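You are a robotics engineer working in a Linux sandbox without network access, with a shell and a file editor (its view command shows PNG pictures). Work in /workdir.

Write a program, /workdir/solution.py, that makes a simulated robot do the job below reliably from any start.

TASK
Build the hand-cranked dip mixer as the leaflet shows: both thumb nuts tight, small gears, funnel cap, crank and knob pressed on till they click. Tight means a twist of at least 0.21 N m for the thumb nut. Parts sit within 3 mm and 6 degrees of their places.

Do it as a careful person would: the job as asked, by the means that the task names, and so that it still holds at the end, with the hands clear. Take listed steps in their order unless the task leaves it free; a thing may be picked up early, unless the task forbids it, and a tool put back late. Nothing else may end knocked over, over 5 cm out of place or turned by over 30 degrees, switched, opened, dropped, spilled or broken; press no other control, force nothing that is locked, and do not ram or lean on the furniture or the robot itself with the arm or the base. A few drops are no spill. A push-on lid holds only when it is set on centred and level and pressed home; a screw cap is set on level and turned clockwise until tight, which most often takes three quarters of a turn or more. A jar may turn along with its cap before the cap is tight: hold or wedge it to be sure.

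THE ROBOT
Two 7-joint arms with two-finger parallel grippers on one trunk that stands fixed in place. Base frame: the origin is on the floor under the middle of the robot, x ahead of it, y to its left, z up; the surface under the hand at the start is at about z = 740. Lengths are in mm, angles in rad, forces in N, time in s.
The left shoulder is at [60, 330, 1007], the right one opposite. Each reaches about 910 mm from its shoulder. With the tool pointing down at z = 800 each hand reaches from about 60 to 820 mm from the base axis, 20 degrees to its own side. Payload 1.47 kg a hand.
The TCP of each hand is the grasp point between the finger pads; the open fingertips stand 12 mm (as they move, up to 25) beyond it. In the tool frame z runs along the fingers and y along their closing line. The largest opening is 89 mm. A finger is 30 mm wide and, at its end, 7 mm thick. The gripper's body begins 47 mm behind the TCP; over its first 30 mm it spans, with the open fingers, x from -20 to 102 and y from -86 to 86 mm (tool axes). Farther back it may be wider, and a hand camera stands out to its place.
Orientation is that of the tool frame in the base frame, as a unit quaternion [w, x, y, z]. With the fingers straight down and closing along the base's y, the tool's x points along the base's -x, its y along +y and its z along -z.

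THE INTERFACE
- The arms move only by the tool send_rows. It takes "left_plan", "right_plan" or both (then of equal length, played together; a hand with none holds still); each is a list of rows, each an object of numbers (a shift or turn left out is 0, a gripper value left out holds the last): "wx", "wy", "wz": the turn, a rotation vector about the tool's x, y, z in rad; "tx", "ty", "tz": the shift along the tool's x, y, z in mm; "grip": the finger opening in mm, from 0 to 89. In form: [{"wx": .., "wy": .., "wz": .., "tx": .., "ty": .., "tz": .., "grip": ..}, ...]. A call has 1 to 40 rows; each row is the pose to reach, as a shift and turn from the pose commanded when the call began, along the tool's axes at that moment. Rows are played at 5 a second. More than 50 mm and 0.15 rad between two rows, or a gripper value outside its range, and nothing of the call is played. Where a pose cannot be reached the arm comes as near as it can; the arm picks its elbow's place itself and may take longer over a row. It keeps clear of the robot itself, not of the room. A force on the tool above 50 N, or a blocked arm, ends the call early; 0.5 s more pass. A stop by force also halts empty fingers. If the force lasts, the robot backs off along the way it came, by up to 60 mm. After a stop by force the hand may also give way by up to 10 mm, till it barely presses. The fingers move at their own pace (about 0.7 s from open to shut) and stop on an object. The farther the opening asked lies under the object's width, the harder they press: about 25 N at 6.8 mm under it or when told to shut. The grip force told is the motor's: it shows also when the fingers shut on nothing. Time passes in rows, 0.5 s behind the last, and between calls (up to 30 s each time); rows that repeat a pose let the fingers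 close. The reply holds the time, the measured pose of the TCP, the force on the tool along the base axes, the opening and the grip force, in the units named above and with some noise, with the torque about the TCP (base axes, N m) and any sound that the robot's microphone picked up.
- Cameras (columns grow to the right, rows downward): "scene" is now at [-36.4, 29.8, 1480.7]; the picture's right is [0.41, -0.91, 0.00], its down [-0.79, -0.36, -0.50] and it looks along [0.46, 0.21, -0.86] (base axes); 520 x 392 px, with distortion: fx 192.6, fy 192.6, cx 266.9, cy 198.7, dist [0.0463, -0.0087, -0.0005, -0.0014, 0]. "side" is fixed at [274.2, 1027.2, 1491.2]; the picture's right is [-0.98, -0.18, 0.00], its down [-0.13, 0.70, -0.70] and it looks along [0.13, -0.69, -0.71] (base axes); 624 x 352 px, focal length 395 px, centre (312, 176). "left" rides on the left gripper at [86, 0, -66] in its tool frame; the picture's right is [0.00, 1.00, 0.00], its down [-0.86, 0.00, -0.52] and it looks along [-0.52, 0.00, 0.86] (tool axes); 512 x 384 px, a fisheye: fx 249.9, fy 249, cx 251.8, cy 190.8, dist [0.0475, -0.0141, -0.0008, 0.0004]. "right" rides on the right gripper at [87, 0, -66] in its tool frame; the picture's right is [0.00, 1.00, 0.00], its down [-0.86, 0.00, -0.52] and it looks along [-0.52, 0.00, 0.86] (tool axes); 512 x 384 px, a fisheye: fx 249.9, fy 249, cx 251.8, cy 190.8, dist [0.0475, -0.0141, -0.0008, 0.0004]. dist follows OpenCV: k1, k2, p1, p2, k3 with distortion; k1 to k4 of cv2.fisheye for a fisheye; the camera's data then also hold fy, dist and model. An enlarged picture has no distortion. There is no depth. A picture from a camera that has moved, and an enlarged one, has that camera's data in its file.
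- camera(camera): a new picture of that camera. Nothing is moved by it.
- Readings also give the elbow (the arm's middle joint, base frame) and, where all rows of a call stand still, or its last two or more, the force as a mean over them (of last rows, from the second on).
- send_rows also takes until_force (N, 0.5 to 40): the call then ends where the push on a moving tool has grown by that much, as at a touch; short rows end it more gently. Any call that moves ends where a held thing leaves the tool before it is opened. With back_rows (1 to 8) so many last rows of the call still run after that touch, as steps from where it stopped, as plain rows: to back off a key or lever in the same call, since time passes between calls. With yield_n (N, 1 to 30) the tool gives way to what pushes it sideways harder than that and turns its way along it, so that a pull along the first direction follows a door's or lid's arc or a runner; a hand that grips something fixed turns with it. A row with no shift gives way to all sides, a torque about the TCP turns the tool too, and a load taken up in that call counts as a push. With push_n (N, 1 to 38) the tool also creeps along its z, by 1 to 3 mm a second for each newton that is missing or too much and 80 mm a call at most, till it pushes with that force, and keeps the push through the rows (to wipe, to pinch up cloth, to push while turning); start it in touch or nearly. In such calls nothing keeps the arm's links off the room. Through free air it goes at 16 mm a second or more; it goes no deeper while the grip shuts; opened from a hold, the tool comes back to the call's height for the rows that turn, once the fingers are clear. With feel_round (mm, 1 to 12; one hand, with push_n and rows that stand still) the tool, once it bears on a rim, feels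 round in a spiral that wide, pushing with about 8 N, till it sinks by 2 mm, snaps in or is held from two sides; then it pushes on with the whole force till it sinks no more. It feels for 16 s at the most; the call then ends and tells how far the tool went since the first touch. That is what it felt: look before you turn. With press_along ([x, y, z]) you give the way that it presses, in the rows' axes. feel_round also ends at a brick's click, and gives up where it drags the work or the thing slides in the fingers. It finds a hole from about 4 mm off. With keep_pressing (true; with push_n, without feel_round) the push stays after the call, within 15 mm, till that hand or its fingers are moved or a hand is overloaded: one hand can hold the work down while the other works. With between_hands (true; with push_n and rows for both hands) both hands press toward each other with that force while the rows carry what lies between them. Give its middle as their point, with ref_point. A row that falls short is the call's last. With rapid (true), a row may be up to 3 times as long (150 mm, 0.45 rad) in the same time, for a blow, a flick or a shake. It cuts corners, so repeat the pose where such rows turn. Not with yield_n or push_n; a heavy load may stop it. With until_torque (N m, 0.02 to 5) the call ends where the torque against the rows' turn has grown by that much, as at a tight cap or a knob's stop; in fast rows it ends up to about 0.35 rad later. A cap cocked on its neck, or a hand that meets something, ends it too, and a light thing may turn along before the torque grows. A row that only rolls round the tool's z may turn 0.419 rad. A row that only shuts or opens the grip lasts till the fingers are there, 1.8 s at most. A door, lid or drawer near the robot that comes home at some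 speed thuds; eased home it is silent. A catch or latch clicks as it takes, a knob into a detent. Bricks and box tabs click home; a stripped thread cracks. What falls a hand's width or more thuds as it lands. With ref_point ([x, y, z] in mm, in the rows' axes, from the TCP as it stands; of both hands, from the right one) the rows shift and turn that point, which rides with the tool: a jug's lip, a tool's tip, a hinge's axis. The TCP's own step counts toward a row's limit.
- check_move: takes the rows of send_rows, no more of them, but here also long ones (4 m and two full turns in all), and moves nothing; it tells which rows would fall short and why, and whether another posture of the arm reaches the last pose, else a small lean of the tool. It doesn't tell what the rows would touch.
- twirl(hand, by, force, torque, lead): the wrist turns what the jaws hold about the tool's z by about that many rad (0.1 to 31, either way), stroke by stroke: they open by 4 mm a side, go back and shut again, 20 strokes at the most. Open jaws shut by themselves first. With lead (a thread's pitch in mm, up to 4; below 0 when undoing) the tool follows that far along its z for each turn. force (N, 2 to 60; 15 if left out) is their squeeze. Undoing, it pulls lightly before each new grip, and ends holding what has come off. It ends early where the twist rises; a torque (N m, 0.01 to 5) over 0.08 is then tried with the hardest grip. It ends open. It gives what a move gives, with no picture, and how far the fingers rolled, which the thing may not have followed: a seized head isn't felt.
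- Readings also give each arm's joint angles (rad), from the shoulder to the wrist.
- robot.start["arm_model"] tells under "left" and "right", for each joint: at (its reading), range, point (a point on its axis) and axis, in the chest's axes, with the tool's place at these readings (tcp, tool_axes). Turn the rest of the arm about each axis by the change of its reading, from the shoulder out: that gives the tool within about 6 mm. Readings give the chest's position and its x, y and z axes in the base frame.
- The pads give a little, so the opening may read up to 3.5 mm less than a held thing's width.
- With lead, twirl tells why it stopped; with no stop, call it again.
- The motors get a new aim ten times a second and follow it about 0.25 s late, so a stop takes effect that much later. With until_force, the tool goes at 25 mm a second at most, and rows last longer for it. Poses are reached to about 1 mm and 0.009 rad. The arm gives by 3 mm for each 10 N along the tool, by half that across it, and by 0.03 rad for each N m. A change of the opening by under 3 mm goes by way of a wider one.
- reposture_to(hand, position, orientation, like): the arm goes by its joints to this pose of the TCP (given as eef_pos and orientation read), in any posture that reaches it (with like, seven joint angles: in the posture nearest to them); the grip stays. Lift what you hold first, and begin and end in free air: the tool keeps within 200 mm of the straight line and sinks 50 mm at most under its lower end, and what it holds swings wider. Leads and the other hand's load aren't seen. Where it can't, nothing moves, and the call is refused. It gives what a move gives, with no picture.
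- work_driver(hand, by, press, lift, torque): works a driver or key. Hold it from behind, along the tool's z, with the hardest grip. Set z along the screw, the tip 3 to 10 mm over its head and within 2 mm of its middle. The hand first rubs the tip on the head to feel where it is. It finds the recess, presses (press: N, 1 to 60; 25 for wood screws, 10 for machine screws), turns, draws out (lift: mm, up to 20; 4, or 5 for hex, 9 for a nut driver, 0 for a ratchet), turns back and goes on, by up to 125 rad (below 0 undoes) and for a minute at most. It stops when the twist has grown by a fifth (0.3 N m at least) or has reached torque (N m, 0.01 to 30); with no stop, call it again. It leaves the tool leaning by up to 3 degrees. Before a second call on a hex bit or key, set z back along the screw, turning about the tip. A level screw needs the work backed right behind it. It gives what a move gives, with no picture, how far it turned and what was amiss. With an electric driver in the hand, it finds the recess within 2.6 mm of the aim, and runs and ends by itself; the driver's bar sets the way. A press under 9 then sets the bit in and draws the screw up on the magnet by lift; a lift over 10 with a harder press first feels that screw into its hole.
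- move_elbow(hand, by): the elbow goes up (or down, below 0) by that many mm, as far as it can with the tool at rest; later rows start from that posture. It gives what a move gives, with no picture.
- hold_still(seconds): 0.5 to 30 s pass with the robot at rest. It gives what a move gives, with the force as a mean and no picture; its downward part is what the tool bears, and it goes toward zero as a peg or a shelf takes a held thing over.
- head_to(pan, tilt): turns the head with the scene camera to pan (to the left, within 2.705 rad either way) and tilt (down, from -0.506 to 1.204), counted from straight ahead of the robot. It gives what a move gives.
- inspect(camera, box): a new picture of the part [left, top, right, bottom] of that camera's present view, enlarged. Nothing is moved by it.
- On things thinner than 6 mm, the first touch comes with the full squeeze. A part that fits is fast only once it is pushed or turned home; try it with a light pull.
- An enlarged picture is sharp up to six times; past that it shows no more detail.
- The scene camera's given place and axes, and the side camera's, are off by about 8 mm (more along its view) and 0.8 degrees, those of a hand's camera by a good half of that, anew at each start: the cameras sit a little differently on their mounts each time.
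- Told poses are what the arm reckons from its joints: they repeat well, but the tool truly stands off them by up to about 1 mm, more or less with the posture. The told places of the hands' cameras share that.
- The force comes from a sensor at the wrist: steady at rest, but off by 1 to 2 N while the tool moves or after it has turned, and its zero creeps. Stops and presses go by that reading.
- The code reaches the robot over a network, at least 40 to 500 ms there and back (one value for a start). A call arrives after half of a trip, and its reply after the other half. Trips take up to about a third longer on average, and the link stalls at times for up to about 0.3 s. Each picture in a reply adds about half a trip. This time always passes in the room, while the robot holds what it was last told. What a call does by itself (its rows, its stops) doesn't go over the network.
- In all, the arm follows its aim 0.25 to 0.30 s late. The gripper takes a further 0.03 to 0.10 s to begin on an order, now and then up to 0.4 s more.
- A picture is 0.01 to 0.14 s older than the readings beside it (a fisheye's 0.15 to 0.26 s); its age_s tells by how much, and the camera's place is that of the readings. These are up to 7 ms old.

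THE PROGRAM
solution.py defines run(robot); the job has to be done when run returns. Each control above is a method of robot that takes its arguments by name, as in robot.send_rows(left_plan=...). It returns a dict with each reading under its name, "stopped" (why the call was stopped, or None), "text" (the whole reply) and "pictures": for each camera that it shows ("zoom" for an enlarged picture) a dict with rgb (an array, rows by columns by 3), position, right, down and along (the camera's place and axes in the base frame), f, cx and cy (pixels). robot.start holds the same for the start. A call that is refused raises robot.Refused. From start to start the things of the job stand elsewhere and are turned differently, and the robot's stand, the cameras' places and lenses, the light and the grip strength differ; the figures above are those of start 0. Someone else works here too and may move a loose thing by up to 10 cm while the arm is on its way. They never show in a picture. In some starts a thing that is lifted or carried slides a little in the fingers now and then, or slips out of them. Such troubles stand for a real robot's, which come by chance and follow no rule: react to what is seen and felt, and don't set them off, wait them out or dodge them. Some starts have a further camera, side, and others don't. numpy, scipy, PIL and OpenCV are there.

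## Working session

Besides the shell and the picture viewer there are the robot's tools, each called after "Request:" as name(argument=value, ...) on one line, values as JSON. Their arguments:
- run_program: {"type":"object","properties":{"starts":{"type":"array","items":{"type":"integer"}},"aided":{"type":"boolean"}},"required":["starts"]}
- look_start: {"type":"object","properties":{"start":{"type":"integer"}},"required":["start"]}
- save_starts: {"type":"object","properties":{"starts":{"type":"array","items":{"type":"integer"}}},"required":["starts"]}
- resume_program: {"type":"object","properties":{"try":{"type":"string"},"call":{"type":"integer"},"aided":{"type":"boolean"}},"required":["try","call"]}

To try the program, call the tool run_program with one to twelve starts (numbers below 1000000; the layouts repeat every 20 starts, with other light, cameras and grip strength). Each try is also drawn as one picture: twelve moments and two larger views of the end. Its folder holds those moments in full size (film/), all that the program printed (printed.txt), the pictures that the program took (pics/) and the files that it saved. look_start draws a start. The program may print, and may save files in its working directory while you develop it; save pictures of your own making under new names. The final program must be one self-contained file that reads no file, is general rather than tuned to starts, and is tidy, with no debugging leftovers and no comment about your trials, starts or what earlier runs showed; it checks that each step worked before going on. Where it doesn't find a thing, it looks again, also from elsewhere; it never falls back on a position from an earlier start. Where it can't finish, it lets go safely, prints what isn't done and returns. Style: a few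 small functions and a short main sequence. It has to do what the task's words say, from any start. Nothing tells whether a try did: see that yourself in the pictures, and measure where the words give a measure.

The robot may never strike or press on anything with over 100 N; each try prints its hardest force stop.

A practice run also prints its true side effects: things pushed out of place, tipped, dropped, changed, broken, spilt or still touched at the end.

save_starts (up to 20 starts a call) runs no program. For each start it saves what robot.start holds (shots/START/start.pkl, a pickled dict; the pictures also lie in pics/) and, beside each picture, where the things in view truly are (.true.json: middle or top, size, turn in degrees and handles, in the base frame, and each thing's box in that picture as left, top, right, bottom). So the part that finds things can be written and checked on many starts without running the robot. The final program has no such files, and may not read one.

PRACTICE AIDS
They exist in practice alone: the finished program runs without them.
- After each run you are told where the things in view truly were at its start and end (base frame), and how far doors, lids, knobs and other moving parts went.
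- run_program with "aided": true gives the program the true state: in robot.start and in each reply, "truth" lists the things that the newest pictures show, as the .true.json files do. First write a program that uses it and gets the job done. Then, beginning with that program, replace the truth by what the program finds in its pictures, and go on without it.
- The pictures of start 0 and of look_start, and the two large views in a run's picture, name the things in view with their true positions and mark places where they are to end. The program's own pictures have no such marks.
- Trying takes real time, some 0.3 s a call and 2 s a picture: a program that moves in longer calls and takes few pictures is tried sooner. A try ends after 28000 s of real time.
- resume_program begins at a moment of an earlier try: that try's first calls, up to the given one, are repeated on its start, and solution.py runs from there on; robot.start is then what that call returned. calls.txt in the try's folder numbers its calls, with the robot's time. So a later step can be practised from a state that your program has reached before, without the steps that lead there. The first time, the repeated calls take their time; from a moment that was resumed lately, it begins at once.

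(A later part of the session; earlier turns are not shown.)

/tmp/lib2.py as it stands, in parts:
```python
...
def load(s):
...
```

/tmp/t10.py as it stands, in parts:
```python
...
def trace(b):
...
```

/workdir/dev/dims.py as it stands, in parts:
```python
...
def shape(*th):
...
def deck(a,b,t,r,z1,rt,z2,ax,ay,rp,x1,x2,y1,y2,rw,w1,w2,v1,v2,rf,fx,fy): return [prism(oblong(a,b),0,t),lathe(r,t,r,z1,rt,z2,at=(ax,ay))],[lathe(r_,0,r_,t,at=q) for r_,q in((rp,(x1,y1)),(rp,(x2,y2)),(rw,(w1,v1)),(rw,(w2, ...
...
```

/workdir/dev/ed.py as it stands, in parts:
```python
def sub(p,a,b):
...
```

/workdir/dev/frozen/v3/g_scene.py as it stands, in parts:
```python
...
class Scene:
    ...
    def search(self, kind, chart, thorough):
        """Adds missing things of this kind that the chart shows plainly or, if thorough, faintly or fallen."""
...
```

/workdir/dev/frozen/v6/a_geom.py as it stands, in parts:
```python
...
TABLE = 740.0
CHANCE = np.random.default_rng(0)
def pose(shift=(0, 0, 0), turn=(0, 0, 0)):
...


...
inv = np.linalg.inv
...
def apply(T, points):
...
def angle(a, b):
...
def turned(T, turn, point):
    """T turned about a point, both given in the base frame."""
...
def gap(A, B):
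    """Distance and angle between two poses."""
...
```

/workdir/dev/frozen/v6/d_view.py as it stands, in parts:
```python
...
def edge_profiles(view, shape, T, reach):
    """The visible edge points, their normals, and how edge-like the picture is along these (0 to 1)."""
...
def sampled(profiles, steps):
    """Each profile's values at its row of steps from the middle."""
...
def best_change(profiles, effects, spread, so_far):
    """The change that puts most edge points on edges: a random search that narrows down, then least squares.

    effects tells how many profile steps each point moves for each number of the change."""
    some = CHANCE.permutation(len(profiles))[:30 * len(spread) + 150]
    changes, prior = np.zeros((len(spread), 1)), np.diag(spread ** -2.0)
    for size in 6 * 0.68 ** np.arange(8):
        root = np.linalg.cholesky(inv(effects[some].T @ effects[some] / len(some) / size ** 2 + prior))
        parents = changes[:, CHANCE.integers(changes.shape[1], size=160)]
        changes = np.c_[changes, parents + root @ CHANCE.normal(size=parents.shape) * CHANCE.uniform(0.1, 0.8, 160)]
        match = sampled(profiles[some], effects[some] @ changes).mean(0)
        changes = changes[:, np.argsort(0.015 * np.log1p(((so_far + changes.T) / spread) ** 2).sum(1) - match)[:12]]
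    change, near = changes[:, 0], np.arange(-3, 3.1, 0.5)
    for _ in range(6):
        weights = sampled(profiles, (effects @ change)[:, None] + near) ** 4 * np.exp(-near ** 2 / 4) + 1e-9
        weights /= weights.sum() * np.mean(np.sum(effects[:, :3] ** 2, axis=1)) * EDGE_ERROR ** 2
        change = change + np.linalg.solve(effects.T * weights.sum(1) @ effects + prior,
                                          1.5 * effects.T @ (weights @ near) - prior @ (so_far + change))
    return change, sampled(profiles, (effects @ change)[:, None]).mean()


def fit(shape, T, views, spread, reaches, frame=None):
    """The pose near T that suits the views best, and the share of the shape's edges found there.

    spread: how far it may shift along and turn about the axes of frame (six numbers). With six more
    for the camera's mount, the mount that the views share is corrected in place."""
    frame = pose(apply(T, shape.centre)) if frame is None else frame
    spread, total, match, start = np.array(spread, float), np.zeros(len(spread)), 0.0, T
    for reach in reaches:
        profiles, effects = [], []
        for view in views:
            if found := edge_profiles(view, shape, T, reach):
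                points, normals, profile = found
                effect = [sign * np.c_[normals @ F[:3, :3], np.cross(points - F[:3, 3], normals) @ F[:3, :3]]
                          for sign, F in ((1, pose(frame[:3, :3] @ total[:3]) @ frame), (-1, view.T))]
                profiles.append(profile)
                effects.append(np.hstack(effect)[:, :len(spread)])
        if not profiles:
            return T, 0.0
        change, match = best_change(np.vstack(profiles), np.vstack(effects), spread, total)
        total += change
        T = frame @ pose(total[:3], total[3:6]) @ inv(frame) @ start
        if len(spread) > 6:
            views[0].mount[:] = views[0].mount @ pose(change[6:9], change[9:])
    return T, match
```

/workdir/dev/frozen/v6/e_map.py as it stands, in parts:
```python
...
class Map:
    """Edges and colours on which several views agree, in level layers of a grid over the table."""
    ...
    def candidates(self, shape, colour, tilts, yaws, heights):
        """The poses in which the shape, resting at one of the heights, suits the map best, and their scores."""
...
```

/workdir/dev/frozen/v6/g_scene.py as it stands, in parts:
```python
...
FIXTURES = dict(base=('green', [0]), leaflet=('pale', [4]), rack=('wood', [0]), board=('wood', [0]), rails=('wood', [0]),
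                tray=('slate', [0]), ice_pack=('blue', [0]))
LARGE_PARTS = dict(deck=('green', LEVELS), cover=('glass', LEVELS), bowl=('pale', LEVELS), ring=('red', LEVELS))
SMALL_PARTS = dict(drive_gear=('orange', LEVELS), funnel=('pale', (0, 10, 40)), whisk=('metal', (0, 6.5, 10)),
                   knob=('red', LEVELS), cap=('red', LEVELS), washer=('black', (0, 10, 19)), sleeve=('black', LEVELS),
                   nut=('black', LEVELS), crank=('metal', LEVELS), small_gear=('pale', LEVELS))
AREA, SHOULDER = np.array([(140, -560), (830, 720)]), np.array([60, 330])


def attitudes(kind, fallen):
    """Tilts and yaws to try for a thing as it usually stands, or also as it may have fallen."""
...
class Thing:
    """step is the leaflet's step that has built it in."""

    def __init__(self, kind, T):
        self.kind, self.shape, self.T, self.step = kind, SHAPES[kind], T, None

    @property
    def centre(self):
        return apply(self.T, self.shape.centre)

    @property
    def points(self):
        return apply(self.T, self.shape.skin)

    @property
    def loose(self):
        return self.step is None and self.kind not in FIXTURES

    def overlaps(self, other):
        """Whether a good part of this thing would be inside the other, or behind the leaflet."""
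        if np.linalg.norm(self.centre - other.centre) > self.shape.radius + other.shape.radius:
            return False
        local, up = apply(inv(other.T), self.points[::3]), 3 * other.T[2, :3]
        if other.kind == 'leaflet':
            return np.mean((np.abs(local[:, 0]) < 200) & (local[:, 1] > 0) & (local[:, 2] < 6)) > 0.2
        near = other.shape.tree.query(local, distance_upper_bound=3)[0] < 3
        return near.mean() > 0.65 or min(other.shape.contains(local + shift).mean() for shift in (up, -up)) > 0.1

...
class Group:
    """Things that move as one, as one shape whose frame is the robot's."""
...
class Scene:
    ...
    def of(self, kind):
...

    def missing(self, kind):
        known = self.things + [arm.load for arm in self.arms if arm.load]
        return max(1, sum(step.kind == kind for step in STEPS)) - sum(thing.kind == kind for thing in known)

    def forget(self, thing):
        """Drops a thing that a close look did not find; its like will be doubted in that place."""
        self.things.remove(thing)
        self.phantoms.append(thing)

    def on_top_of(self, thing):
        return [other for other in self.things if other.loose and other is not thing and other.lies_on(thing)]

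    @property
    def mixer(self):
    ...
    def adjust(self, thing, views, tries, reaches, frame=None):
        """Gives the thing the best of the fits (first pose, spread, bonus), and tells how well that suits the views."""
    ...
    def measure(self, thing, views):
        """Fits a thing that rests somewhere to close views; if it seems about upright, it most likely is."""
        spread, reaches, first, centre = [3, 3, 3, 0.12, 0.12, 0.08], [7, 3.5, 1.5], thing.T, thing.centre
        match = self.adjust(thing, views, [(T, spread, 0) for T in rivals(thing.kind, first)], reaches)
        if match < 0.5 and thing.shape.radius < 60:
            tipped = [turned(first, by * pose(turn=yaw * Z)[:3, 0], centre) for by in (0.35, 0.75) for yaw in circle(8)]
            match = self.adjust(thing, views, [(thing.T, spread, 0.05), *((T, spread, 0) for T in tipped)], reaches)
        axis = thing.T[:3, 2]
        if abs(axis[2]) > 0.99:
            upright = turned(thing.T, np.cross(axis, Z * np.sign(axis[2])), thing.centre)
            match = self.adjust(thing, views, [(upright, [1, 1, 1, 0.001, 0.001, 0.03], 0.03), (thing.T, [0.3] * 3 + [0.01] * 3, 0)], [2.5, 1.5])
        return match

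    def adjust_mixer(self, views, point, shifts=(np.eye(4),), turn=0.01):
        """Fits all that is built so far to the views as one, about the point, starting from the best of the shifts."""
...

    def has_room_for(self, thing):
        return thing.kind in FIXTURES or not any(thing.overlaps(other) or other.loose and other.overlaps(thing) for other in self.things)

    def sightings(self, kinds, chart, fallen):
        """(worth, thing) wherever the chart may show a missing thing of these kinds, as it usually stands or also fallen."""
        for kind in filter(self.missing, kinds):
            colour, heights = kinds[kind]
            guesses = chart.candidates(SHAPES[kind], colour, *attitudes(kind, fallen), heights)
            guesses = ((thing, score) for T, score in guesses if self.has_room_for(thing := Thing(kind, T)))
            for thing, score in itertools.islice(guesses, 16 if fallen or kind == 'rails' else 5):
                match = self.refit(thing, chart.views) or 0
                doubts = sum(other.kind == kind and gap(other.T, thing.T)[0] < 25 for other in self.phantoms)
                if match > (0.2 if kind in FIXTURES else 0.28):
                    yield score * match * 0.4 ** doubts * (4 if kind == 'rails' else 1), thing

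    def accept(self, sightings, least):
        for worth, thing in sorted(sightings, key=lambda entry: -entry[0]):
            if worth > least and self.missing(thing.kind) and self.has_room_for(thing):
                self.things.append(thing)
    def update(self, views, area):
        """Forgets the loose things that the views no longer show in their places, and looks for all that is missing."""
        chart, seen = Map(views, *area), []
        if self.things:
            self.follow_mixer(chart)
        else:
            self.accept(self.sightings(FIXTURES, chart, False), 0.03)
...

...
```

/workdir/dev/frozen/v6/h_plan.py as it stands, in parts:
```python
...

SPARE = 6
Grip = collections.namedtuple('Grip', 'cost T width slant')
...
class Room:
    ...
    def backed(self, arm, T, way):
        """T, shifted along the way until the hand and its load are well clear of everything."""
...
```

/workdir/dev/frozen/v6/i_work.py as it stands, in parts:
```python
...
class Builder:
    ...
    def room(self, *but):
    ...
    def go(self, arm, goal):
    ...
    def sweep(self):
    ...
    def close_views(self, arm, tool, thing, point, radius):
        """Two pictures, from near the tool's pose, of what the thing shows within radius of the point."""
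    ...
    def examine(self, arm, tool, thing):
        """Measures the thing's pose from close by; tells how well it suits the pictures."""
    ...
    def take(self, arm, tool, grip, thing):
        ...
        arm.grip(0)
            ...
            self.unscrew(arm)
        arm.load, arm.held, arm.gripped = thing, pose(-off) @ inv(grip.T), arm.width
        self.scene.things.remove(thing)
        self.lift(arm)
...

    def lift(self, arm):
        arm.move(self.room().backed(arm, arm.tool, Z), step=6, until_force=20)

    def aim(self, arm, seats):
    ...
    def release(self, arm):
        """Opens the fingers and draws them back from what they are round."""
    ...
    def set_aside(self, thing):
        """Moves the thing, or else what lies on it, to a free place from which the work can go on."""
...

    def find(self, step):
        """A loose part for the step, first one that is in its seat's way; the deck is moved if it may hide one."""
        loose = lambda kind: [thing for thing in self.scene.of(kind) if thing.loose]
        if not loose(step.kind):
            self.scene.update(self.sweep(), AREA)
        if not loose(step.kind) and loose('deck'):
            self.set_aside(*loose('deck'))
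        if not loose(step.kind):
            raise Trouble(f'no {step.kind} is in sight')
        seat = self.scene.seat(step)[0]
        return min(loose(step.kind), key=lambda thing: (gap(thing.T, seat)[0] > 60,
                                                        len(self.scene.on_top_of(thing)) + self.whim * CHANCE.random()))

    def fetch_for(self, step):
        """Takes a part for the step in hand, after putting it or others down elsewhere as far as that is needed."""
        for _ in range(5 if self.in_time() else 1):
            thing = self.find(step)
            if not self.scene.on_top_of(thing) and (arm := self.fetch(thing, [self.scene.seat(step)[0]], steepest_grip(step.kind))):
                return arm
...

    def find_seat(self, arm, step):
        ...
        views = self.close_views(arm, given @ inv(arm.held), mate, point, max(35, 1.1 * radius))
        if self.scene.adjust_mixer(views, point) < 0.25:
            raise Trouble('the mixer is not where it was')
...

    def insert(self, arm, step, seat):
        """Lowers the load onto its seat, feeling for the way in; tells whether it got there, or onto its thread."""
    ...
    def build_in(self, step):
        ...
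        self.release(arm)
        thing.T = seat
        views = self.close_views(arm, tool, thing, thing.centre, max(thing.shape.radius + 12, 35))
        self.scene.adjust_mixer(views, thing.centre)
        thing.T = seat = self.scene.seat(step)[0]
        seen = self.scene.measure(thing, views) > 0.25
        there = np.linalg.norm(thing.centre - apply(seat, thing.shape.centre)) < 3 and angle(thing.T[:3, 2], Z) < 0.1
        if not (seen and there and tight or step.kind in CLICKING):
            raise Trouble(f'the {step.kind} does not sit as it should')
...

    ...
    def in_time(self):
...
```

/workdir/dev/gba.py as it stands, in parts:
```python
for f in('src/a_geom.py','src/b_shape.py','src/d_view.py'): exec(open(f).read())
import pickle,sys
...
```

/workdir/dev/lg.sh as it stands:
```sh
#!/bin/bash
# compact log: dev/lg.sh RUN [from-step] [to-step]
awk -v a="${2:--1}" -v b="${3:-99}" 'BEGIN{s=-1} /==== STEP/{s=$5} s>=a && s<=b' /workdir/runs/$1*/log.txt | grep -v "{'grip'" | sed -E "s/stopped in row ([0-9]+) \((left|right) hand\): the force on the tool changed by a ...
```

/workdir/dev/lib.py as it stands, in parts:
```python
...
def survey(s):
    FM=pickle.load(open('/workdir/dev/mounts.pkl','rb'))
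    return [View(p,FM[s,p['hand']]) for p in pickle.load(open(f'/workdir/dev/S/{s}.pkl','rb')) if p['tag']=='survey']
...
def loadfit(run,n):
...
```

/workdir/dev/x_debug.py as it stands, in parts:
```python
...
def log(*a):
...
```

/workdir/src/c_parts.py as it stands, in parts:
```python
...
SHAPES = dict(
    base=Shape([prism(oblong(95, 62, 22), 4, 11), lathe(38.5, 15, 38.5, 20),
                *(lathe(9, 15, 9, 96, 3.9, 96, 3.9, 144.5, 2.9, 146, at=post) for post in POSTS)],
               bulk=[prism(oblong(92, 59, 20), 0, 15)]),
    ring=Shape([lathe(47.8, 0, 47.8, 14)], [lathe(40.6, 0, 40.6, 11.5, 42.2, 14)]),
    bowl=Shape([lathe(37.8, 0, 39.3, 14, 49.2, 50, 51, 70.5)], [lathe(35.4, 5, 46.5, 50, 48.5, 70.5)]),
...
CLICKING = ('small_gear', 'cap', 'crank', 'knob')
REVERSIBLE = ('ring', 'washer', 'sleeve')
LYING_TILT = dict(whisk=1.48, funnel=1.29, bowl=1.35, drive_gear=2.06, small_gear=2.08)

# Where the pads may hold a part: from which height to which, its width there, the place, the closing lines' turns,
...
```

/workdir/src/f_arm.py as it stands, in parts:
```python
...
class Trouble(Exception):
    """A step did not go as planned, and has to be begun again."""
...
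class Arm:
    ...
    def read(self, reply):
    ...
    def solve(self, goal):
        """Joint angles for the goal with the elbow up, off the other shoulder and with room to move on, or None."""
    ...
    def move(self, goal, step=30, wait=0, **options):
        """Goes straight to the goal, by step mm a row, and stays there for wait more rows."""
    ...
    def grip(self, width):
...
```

```bash
cd /workdir; python3 - <<'E'
import sys;sys.path.insert(0,'/workdir/dev')
from ed import sub
sub('src/d_view.py',"    return change, sampled(profiles, (effects @ change)[:, None]).mean()\n",
'''    return change, sampled(profiles, (effects @ change)[:, None])[:, 0]


def agreement(found, normals):
    """The share of the edges that is found, which counts for little if all those found run the same way."""
    shares = np.linalg.solve(normals.T @ normals + 1e-6 * np.eye(2), normals.T * found @ normals)
    return 2 * np.linalg.det(shares) / (np.trace(shares) + 1e-9)
''')
sub('src/d_view.py',"""    spread, total, match, start = np.array(spread, float), np.zeros(len(spread)), 0.0, T
""","""    spread, total, start = np.array(spread, float), np.zeros(len(spread)), T
""")
sub('src/d_view.py',"""            if found := edge_profiles(view, shape, T, reach):
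                points, normals, profile = found
""","""            if edges := edge_profiles(view, shape, T, reach):
                points, normals, profile = edges
""")
sub('src/d_view.py',"        change, match = best_change(","        change, found = best_change(")
sub('src/d_view.py',"    return T, match\n","    return T, agreement(found, np.vstack(effects)[:, :3] @ frame[:2, :3].T)\n")
E
cat > dev/t_harm.py <<'E'
exec(open('/workdir/dev/lib.py').read())
import re
_ag=agreement;LAST=[0]
def agreement(f,n): LAST[0]=f.mean();return _ag(f,n)
R=collections.defaultdict(list)
for f in sys.argv[1:]:
    f=glob.glob(f'/workdir/runs/{f}*/log.txt')[0];run=f.split('/')[3];best={}
    for l in open(f):
        m=re.match(r'\[(\d+) .*fit#(\d+) (\w+) ([12]) m ([\d.]+)',l)
        if m: best[m.group(1),m.group(3),m.group(4)]=max(best.get((m.group(1),m.group(3),m.group(4)),(0,0)),(float(m.group(5)),int(m.group(2))))
    for (call,kind,nv),(m0,n) in best.items():
        k,T,T2,spread,reaches,frame,vs,grp=loadfit(run,n)
        if k=='mixer': sh=Group([Thing(a,b) for a,b in grp]);T2=np.eye(4)
        else: sh=SHAPES[k]
        h=fit(sh,T2,vs,spread,reaches[-1:],frame)[1];R[k].append((h,LAST[0]))
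        if h<0.8*LAST[0] or h<0.33: print(run,call,n,k,nv,'mean %.2f harm %.2f'%(LAST[0],h),'tilt %.0f'%np.degrees(angle(T2[:3,2],Z)))
for k,v in R.items(): v=np.array(v);print(k,len(v),'ratio %.2f min harm %.2f'%(np.median(v[:,0]/v[:,1]),v[:,0].min()),end='; ')
E
export OMP_NUM_THREADS=1 OPENBLAS_NUM_THREADS=1; (python3 dev/t_harm.py 019_start83 019_start87 019_start94 020_start113 > /tmp/a.txt &  python3 dev/t_harm.py 020_start118 019_start86 020_start100 > /tmp/b.txt; wait); cat /tmp/a.txt; echo; cat /tmp/b.txt
```

```text
019_start83 257 40 bowl 1 mean 0.08 harm 0.07 tilt 0
019_start83 498 132 small_gear 1 mean 0.29 harm 0.28 tilt 30
019_start83 954 263 mixer 2 mean 0.32 harm 0.32 tilt 0
019_start87 537 162 deck 2 mean 0.59 harm 0.42 tilt 0
019_start87 609 217 sleeve 2 mean 0.49 harm 0.38 tilt 0
019_start87 814 320 nut 2 mean 0.46 harm 0.35 tilt 0
019_start87 831 325 mixer 2 mean 0.35 harm 0.32 tilt 0
019_start87 871 359 mixer 2 mean 0.32 harm 0.33 tilt 0
019_start87 912 391 mixer 2 mean 0.33 harm 0.32 tilt 0
020_start113 486 283 washer 2 mean 0.55 harm 0.14 tilt 133
base 31 ratio 1.00 min harm 0.35; deck 49 ratio 1.00 min harm 0.42; ring 24 ratio 0.99 min harm 0.60; mixer 68 ratio 0.99 min harm 0.32; bowl 22 ratio 0.99 min harm 0.07; whisk 48 ratio 1.00 min harm 0.49; small_gear 44 ratio 1.00 min harm 0.28; cap 19 ratio 0.97 min harm 0.52; washer 19 ratio 0.98 min harm 0.14; drive_gear 18 ratio 0.99 min harm 0.43; sleeve 30 ratio 0.99 min harm 0.38; cover 15 ratio 0.98 min harm 0.58; nut 34 ratio 0.98 min harm 0.35; funnel 18 ratio 0.98 min harm 0.48; crank 25 ratio 1.00 min harm 0.49; knob 15 ratio 0.99 min harm 0.48; 
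020_start118 689 437 small_gear 1 mean 0.30 harm 0.25 tilt 8
020_start118 823 515 mixer 2 mean 0.32 harm 0.32 tilt 0
020_start118 1188 867 mixer 2 mean 0.34 harm 0.31 tilt 0
020_start118 1213 897 cap 2 mean 0.21 harm 0.22 tilt 30
020_start118 1238 916 cap 2 mean 0.41 harm 0.12 tilt 128
020_start118 1243 923 cap 1 mean 0.11 harm 0.06 tilt 128
020_start118 1269 928 cap 2 mean 0.53 harm 0.18 tilt 109
020_start118 1275 942 cap 1 mean 0.09 harm 0.08 tilt 109
020_start118 1302 948 cap 2 mean 0.30 harm 0.10 tilt 113
020_start118 1308 961 cap 1 mean 0.11 harm 0.09 tilt 113
020_start118 1334 974 cap 2 mean 0.38 harm 0.21 tilt 117
020_start118 1338 980 cap 1 mean 0.10 harm 0.08 tilt 117
020_start118 1365 989 cap 2 mean 0.16 harm 0.14 tilt 84
020_start118 1390 1009 cap 2 mean 0.36 harm 0.15 tilt 121
020_start118 1397 1032 cap 2 mean 0.15 harm 0.13 tilt 84
020_start118 1423 1047 cap 2 mean 0.42 harm 0.10 tilt 125
020_start118 1428 1053 cap 1 mean 0.13 harm 0.09 tilt 125
020_start118 1455 1066 cap 2 mean 0.44 harm 0.29 tilt 136
020_start118 1459 1072 cap 1 mean 0.12 harm 0.08 tilt 136
020_start118 1485 1084 cap 2 mean 0.43 harm 0.13 tilt 115
020_start118 1490 1091 cap 1 mean 0.04 harm 0.04 tilt 115
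020_start100 561 310 mixer 2 mean 0.34 harm 0.25 tilt 0
020_start100 1366 969 nut 1 mean 0.08 harm 0.07 tilt 0
020_start100 1483 1083 funnel 1 mean 0.22 harm 0.22 tilt 0
020_start100 1531 1100 mixer 2 mean 0.30 harm 0.31 tilt 0
020_start100 1531 1101 deck 2 mean 0.49 harm 0.38 tilt 0
base 28 ratio 0.99 min harm 0.42; deck 42 ratio 1.00 min harm 0.38; ring 18 ratio 0.98 min harm 0.59; mixer 90 ratio 0.98 min harm 0.25; bowl 15 ratio 0.99 min harm 0.51; whisk 48 ratio 1.00 min harm 0.37; small_gear 76 ratio 0.99 min harm 0.25; washer 15 ratio 0.98 min harm 0.37; drive_gear 22 ratio 1.00 min harm 0.48; sleeve 30 ratio 1.00 min harm 0.45; cover 18 ratio 0.98 min harm 0.59; nut 38 ratio 0.98 min harm 0.07; funnel 19 ratio 0.99 min harm 0.22; cap 32 ratio 0.90 min harm 0.04; crank 261 ratio 0.99 min harm 0.38; knob 5 ratio 1.01 min harm 0.44; 
```

```bash
cd /workdir; python3 - <<'E'
import sys;sys.path.insert(0,'/workdir/dev')
from ed import sub
G='src/g_scene.py';W='src/i_work.py'
sub('src/c_parts.py',"REVERSIBLE = ('ring', 'washer', 'sleeve')\n","""REVERSIBLE = ('ring', 'washer', 'sleeve')
MIRROR_HEIGHT = dict(nut=10.75, cap=6)  # these have the same outline upside down
""")
sub(G,"AREA, SHOULDER = np.array([(140, -560), (830, 720)]), np.array([60, 330])\n","AREA, SHOULDER = np.array([(140, -560), (830, 720)]), np.array([60, 330])\nSURE = 0.13\n")
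sub(G,'''    """step is the leaflet's step that has built it in."""

    def __init__(self, kind, T):
        self.kind, self.shape, self.T, self.step = kind, SHAPES[kind], T, None
''','''    """step is the leaflet's step that has built it in, and worth how clearly it was seen."""

    def __init__(self, kind, T):
        self.kind, self.shape, self.T, self.step, self.worth = kind, SHAPES[kind], T, None, 1
''')
sub(G,'''    def overlaps(self, other):''','''    @property
    def doubtful(self):
        return self.loose and self.worth <= SURE

    def overlaps(self, other):''')
sub(G,'''    def missing(self, kind):''','''    def loose(self, kind):
        return [thing for thing in self.of(kind) if thing.loose]

    def missing(self, kind):''')
sub(G,'''        axis = thing.T[:3, 2]
        if abs(axis[2]) > 0.99:''','''        if thing.kind in MIRROR_HEIGHT and abs(thing.T[2, 2]) > 0.7:
            poses = thing.T, thing.T @ turned(np.eye(4), np.pi * X, MIRROR_HEIGHT[thing.kind] * Z)
            match = self.adjust(thing, views, [(T, spread, 0.08 * (T[2, 2] < 0)) for T in poses], reaches[1:])
        axis = thing.T[:3, 2]
        if abs(axis[2]) > 0.99:''')
sub(G,'''    def has_room_for(self, thing):
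        return thing.kind in FIXTURES or not any(thing.overlaps(other) or other.loose and other.overlaps(thing) for other in self.things)
''','''    def has_room_for(self, thing):
        """Whether the thing would be clear of the others, and not in mid-air."""
        touches = lambda other: other.shape.tree.query(apply(inv(other.T), thing.points), distance_upper_bound=5)[0].min() < 5
        if thing.points[:, 2].min() > TABLE + 50 and not any(map(touches, self.things)):
            return False
        return thing.kind in FIXTURES or not any(thing.overlaps(other) or other.loose and other.overlaps(thing) for other in self.things)

    def ledges(self):
        """The heights of the rack's and the mixer's tops, onto which a part may fall."""
        plates = [thing for thing in self.things if thing.kind == 'rack' or thing.step and thing.kind in ('deck', 'cover')]
        return [thing.T[2, 3] - TABLE + thing.shape.solids[0][2][1] for thing in plates if self.table]
''')
sub(G,'''            guesses = chart.candidates(SHAPES[kind], colour, *attitudes(kind, fallen), heights)
''','''            guesses = chart.candidates(SHAPES[kind], colour, *attitudes(kind, fallen), [*heights, *self.ledges() * fallen])
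''')
sub(G,'''        """(worth, thing) wherever the chart may show a missing thing of these kinds, as it usually stands or also fallen."""''',
'''        """Wherever the chart may show a missing thing of these kinds, as it usually stands or also fallen."""''')
sub(G,'''                    yield score * match * 0.4 ** doubts * (4 if kind == 'rails' else 1), thing

    def accept(self, sightings, least):
        for worth, thing in sorted(sightings, key=lambda entry: -entry[0]):
            if worth > least and''','''                    thing.worth = score * match * 0.4 ** doubts * (4 if kind == 'rails' else 1)
                    yield thing

    def accept(self, sightings, least):
        for thing in sorted(sightings, key=lambda thing: -thing.worth):
            if thing.worth > least and''')
sub(G,'''        """Forgets the loose things that the views no longer show in their places, and looks for all that is missing."""
        chart, seen = Map(views, *area), []
''','''        """Forgets the loose things that the views no longer show in their places, and looks for all that is missing or doubtful."""
        chart = Map(views, *area)
''')
sub(G,'''                self.things.remove(thing)
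        for kinds in (LARGE_PARTS, SMALL_PARTS):
            seen += self.sightings(kinds, chart, False)
            self.accept(seen, 0.13)
''','''                self.things.remove(thing)
        seen = [thing for thing in self.things if thing.doubtful]
        self.things = [thing for thing in self.things if thing not in seen]
        for kinds in (LARGE_PARTS, SMALL_PARTS):
            seen += self.sightings(kinds, chart, False)
            self.accept(seen, SURE)
''')
sub(W,'''        arm.load, arm.held, arm.gripped = thing, pose(-off) @ inv(grip.T), arm.width
''','''        arm.load, arm.held, arm.gripped, thing.worth = thing, pose(-off) @ inv(grip.T), arm.width, 1
''')
sub(W,'''        arm.move(self.room().backed(arm, arm.tool, Z), step=6, until_force=20)
''','''        """Draws the load up till it is clear. If it sticks, the hand gives way sideways, and at last lets go."""
        for options in ({}, {'yield_n': 2}):
            if not arm.move(self.room().backed(arm, arm.tool, Z), step=6, until_force=20, **options)['stopped']:
                return
        kind = arm.load.kind
        self.release(arm)
        raise Trouble(f'the {kind} is stuck')
''')
sub(W,'''    def find(self, step):
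        """A loose part for the step, first one that is in its seat's way; the deck is moved if it may hide one."""
        loose = lambda kind: [thing for thing in self.scene.of(kind) if thing.loose]
        if not loose(step.kind):
            self.scene.update(self.sweep(), AREA)
        if not loose(step.kind) and loose('deck'):
            self.set_aside(*loose('deck'))
        if not loose(step.kind):
            raise Trouble(f'no {step.kind} is in sight')
        seat = self.scene.seat(step)[0]
        return min(loose(step.kind), key=lambda thing: (gap(thing.T, seat)[0] > 60,
                                                        len(self.scene.on_top_of(thing)) + self.whim * CHANCE.random()))
''','''    def search(self, kind):
        """Looks over the whole table unless a part of this kind is sure or has just been found; also under the deck."""
        fresh = self.upset and not self.whim
        if all(thing.doubtful and not fresh for thing in self.scene.loose(kind)):
            self.scene.update(self.sweep(), AREA)
        if not self.scene.loose(kind) and self.scene.loose('deck'):
            self.set_aside(*self.scene.loose('deck'))

    def next_part(self, step):
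        """A loose part for the step: first one that is in its seat's way, last one that is doubtful or lies under others."""
        seat, parts = self.scene.seat(step)[0], self.scene.loose(step.kind)
        if not parts:
            raise Trouble(f'no {step.kind} is in sight')
        bother = lambda thing: len(self.scene.on_top_of(thing)) + 0.5 * thing.doubtful + self.whim * CHANCE.random()
        return min(parts, key=lambda thing: (gap(thing.T, seat)[0] > 60, bother(thing)))
''')
sub(W,'''        for _ in range(5 if self.in_time() else 1):
            thing = self.find(step)
''','''        self.search(step.kind)
        for _ in range(5 if self.in_time() else 1):
            thing = self.next_part(step)
''')
sub(W,"self.scene.adjust_mixer(views, point) < 0.25","self.scene.adjust_mixer(views, point) < 0.22")
sub(W,'''        thing.T = seat
        views = self.close_views(arm, tool, thing, thing.centre, max(thing.shape.radius + 12, 35))
        self.scene.adjust_mixer(views, thing.centre)
        thing.T = seat = self.scene.seat(step)[0]
        seen = self.scene.measure(thing, views) > 0.25
        there = np.linalg.norm(thing.centre - apply(seat, thing.shape.centre)) < 3 and angle(thing.T[:3, 2], Z) < 0.1
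''','''        thing.T = seat
        seen = self.examine(arm, tool, thing) > 0.25
        off = thing.centre - apply(seat, thing.shape.centre)
        there = np.linalg.norm(off) < 5 and abs(off[2]) < 3 and angle(thing.T[:3, 2] * np.sign(seat[2, 2]), Z) < 0.1
''')
sub('src/h_plan.py','SPARE = 6','SPARE = 4.5')
E
diff <(sed -n '/def build_in/,/thing.step = /p' dev/frozen/v4/i_work.py) <(sed -n '/def build_in/,/thing.step = /p' src/i_work.py); ls dev/frozen/v4
```

```text
14c14
<         thing.T = seat = self.scene.seat(step)[0]
---
>         thing.T = seat
16c16,17
<         there = np.linalg.norm(thing.centre - apply(seat, thing.shape.centre)) < 3 and angle(thing.T[:3, 2], Z) < 0.1
---
>         off = thing.centre - apply(seat, thing.shape.centre)
>         there = np.linalg.norm(off) < 5 and abs(off[2]) < 3 and angle(thing.T[:3, 2] * np.sign(seat[2, 2]), Z) < 0.1
a_geom.py
b_shape.py
c_parts.py
d_view.py
e_map.py
f_arm.py
g_scene.py
h_plan.py
i_work.py
```

```bash
cd /workdir; python3 - <<'E'
import sys;sys.path.insert(0,'/workdir/dev')
from ed import sub
G='src/g_scene.py';W='src/i_work.py'
sub(W,"        thing.T = seat\n        seen","        thing.T = seat = self.scene.seat(step)[0]\n        seen")
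sub(W,"np.linalg.norm(off) < 5 and abs(off[2]) < 3 and angle(thing.T[:3, 2] * np.sign(seat[2, 2]), Z) < 0.1","np.linalg.norm(off) < 4.5 and abs(off[2]) < 3 and angle(thing.T[:3, 2], Z) < 0.1")
sub(G,'''        plates = [thing for thing in self.things if thing.kind == 'rack' or thing.step and thing.kind in ('deck', 'cover')]
        return [thing.T[2, 3] - TABLE + thing.shape.solids[0][2][1] for thing in plates if self.table]
''','''        tops = dict(rack=78, deck=103, cover=131)
        return [tops[thing.kind] for thing in self.things if self.table and thing.kind in tops and not thing.loose]
''')
E
W=210 dev/lg.sh 020_start118 5 5 | grep -vE "fit#.* 1 m" | head -48
```

```text
[428] ==== STEP 5 small_gear
[428] choose small_gear 0.3s left cost 4.4 tilt 0 w 20.2 G [-0. 0. 36.49]
[437] fit#231 small_gear 2 m 0.58 d [-0.55 0.4 -0.99] deg [1.34 -0.38 -0.06] at [373.52 46.63 740.47] tilt 6.1
[437] fit#232 small_gear 2 m 0.57 d [-0.03 -0.04 -0.05] deg [-0. 0. 0.] at [372.58 46.19 740.36] tilt 0.0
[437] fit#233 small_gear 2 m 0.58 d [-0. 0. 0.01] deg [0.01 0.01 -0.] at [373.52 46.64 740.47] tilt 6.1
[437] choose small_gear 0.1s left cost 4.2 tilt 0 w 20.2 G [-0. 0. 36.49]
[442] l 3 {tx: -0.22, ty: 0.4, tz: 13.65} {uf: 5} -> [372.1 45.6 783.3] F [0.1 0.1 0.] M [-0.01 0.02 -0.01] w 32.1 
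[443] l 4 {tx: 0.29, ty: -0.2, tz: 6.45} {uf: 4} -> [372.9 45.9 776.5] F [0.1 -0.2 -0.1] M [0.03 0.01 0.] w 32.1 
[445] l 4 {tx: -0.16, ty: 0.08, tz: -20.0} {uf: 20} -> [372.9 46.4 797.] F [0.1 -0.1 -0.2] M [0.02 0.02 -0.01] w 20.4 
[447] DROPTEST small_gear [372.33 46.5 769.92]
[448] l 6 {tx: np.float64(15.22), ty: np.float64(-11.7), tz: np.float64(-105.7), grip: 25.4} -> [388.2 57.6 901.8] F [0.3 -0.1 -0.3] M [0. 0.04 0.] w 25.2 {heard: thud} 
[449] TROUBLE the small_gear has slipped out of the fingers
[449] CALL recover
[450] CALL scan [388.1 57.5 902.]
[466] update 5 4s missing [] new [(small_gear, [364, 48, 754], 23)]
[466] ==== STEP 5 small_gear
[466] choose small_gear 0.4s left cost 4.0 tilt 0 w 20.2 G [-0. 0. 36.49]
[474] fit#247 small_gear 2 m 0.64 d [-1.39 0.03 0.19] deg [2.17 0.36 0.02] at [343.23 -192.51 741.09] tilt 0.8
[474] fit#248 small_gear 2 m 0.64 d [0.1 -0.02 -0.06] deg [0. 0. -0.01] at [343.46 -192.56 741.03] tilt 0.0
[474] fit#249 small_gear 2 m 0.65 d [-0.01 -0. -0.02] deg [0.01 0. -0.] at [343.22 -192.52 741.07] tilt 0.8
[474] choose small_gear 0.3s left cost 3.8 tilt 0 w 20.2 G [-0. 0. 36.49]
[479] l 3 {tx: 0.57, ty: 0.66, tz: 14.08} {uf: 5} -> [343.5 -193.5 783.9] F [0.1 0. 0.] M [0. 0.02 0.] w 31.6 
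[480] l 4 {tx: -0.4, ty: 0.32, tz: 6.38} {uf: 4} -> [342.3 -193.4 776.1] F [-0.1 0. 0.2] M [0. -0.02 0.] w 31.6 
[482] l 4 {tx: -0.09, tz: -20.0} {uf: 20} -> [342.4 -193.1 797.4] F [-0.1 0.1 0.] M [-0.01 -0.01 0.] w 20.0 
[493] fit#263 mixer 2 m 0.47 d [0.46 0.13 0.07] deg [-0. 0. 0.16] at [1.07 -1.58 0.09] tilt 0.0
[493] fit#264 whisk 2 m 0.45 d [0.17 0.11 0.1] deg [-0. 0. -0.] at [593.12 218.41 771.64] tilt 0.0
[497] l 1 {tx: 0.49, ty: -0.51} -> [593.4 218.7 911.6] F [0.1 0.1 0.] M [-0.02 0.02 0.] w 20.0 
[498] l 1 {tx: -0.62, ty: 0.34} -> [592.2 218.2 911.8] F [0.1 0.1 0.1] M [-0.01 0.01 -0.01] w 20.0 
[499] l 24 {tx: 0.21, ty: -0.45, tz: 46.96} {uf: 5} -> [593.5 218.2 883.2] F [0.1 -0.1 0.7] M [0.02 -0.02 0.] w 20.0 {heard: snap} STOP18
[499] INSERT small_gear True h 1.4 snap
[501] l 3 {tz: -20.0} -> [592.6 219.2 902.8] F [0.2 -0.1 0.1] M [0.01 0. 0.] w 32.1 
[507] fit#277 mixer 2 m 0.56 d [-0.3 -0.21 0.2] deg [-0. 0. -0.17] at [-0.98 1.59 0.21] tilt 0.0
[507] fit#278 small_gear 2 m 0.58 d [0.53 0.18 0.67] deg [-0.33 1.16 -0.02] at [593.19 218.36 847.01] tilt 1.1
[507] fit#279 small_gear 2 m 0.57 d [0.19 0.08 0.09] deg [-0. 0. -0.01] at [593.54 218.52 847.1] tilt 0.0
[507] fit#280 small_gear 2 m 0.59 d [0.01 0. 0.02] deg [0. 0.02 -0.] at [593.19 218.36 847.03] tilt 1.1
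[507] DONE 5 small_gear off [1.26 -2.84 0.22] tilt 0.0 yaw -0.0
```

```bash
cd /workdir; W=210 dev/lg.sh 020_start106 1 1 | grep -vE "fit#.* 1 m" | sed -n '8,34p'; echo; grep -B8 "no clear way" runs/020_start102/log.txt | grep -v "1 m" | sed -E 's/ +/ /g' | cut -c1-200
```

```text
[202] r 3 {tx: -0.84, ty: 0.48, tz: 5.32} {uf: 4} -> [484.9 229.7 818.2] F [0.1 -0.1 -0.1] M [0.01 0.03 0.] w 18.4 
[204] r 4 {tx: -0.09, ty: 3.85, tz: -19.63} {uf: 20} -> [484.5 229.6 839.] F [0. 0.1 -1.9] M [-0.03 0.09 -0.01] w 6.8 
[216] fit#65 mixer 2 m 0.65 d [1. 0.48 -0.49] deg [0.02 -0.01 -0.47] at [0.6 5.06 -0.58] tilt 0.0
[216] fit#66 ring 2 m 0.73 d [-0.04 0.12 -0.08] deg [0.01 -0.01 -0.] at [531.33 64.61 756.49] tilt 0.8
[222] r 1 {tx: -0.97, ty: 0.41, tz: 0.08, wz: 0.05} -> [484.4 76.1 860.5] F [0. 0.2 -2.] M [0. 0.1 -0.01] w 6.8 
[223] r 1 {tx: 0.2, ty: 0.1, tz: 0.02} -> [484.2 76.2 859.7] F [0.1 0.1 -1.8] M [0.01 0.12 -0.01] w 6.8 
[224] r 19 {tx: 0.25, ty: -6.51, tz: 35.65} {uf: 5} -> [484.1 76.4 846.6] F [-0.1 -0.3 -2.1] M [0.08 0.08 0.01] w 6.8 STOP10
[225] r 2 {} {push_n: 8, press_along: [-0.0, -0.19, 0.98], feel_round: 3} -> [483. 77.6 845.6] F [-1.3 -3.2 8.5] M [-0.38 0.07 -0.06] w 6.8 {the right tool went since the first touch: [-1.3, 0.2, -0.5]} 
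[226] r 5 {tx: 0.03, ty: -1.57, tz: 8.08} {uf: 5} -> [482.1 78.3 845.6] F [0.9 0.2 -0.2] M [0. 0.13 0.] w 6.8 STOP5
[226] INSERT bowl False h 5.4 
[227] r 4 {tx: -0.02, ty: 3.86, tz: -19.62} {uf: 20} -> [481.8 77.7 864.8] F [-0.5 -0.4 -2.1] M [0.08 0.02 0.01] w 6.8 
[235] fit#79 mixer 2 m 0.59 d [-0.02 0.61 -0.69] deg [-0.01 -0.01 0.1] at [0.19 -0.42 -0.75] tilt 0.0
[235] fit#80 ring 2 m 0.76 d [-0.01 0.22 -0.11] deg [-0.02 -0.01 0.] at [531.3 65.44 755.69] tilt 0.7
[239] r 1 {tx: 0.15, ty: 0.02} -> [484.5 77.4 859.6] F [0.1 -0.1 -1.9] M [0.05 0.11 0.] w 6.8 
[240] r 1 {tx: 0.15, ty: 0.02} -> [484.4 77.4 859.8] F [0. -0.4 -2.1] M [0.08 0.09 0.01] w 6.8 
[241] r 19 {tx: -0.18, ty: -6.78, tz: 37.18} {uf: 5} -> [483.9 77.9 846.] F [0. 2.9 -1.6] M [0.13 0.01 0.13] w 6.8 STOP9
[242] r 2 {} {push_n: 8, press_along: [-0.01, -0.18, 0.98], feel_round: 3} -> [483.5 78. 845.7] F [-0.7 4.1 6.9] M [0.03 -0.02 0.19] w 6.8 {the right tool went since the first touch: [-1.1, -0.8, -0.1]} 
[243] r 5 {tx: -0.17, ty: -1.88, tz: 9.72} {uf: 5} -> [483.7 78. 845.8] F [0. 1.1 -1.6] M [0.05 0.04 0.06] w 6.8 STOP3
[243] INSERT bowl False h 6.8 
[244] r 4 {tx: 0.23, ty: 3.73, tz: -19.65} {uf: 20} -> [483.5 78.2 865.5] F [-0.1 0.2 -2.1] M [0.01 0.08 0.] w 6.8 
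[252] fit#93 mixer 2 m 0.62 d [0.31 -0.53 0.08] deg [0.01 -0.01 -0.25] at [0.17 1.92 -0.03] tilt 0.0
[252] fit#94 ring 2 m 0.74 d [0.05 0.24 0.07] deg [-0.02 -0.01 0.] at [531.67 65.15 755.84] tilt 0.7
[258] r 1 {tx: -0.25, ty: -0.15, tz: -0.03} -> [484.9 76.9 859.2] F [0. 0. -2.3] M [0.04 0.09 0.] w 6.8 
[259] r 1 {tx: 0.13, ty: 0.04} -> [485.1 77. 858.5] F [-0.1 0. -2.3] M [0.04 0.07 0.] w 6.8 
[260] r 19 {tx: -0.16, ty: -6.73, tz: 36.02} {uf: 5} -> [484. 78.2 846.2] F [0.1 2.1 -1.4] M [0.15 0.11 0.11] w 6.8 STOP10
[261] r 2 {} {push_n: 8, press_along: [-0.01, -0.19, 0.98], feel_round: 3} -> [483.9 77.3 845.4] F [-2.1 2.3 5.8] M [-0.07 0.03 -0.02] w 6.8 {the right tool went since the first touch: [-0.4, -1.8, -0.3]} 
[262] r 5 {tx: -0.12, ty: -1.91, tz: 9.74} {uf: 5} -> [484.1 77.7 845.3] F [-0.2 0.4 0.2] M [0.05 0.08 0.07] w 6.8 STOP4

[931 t1427] CALL set_down left
[931 t1427] TROUBLE no clear way
```

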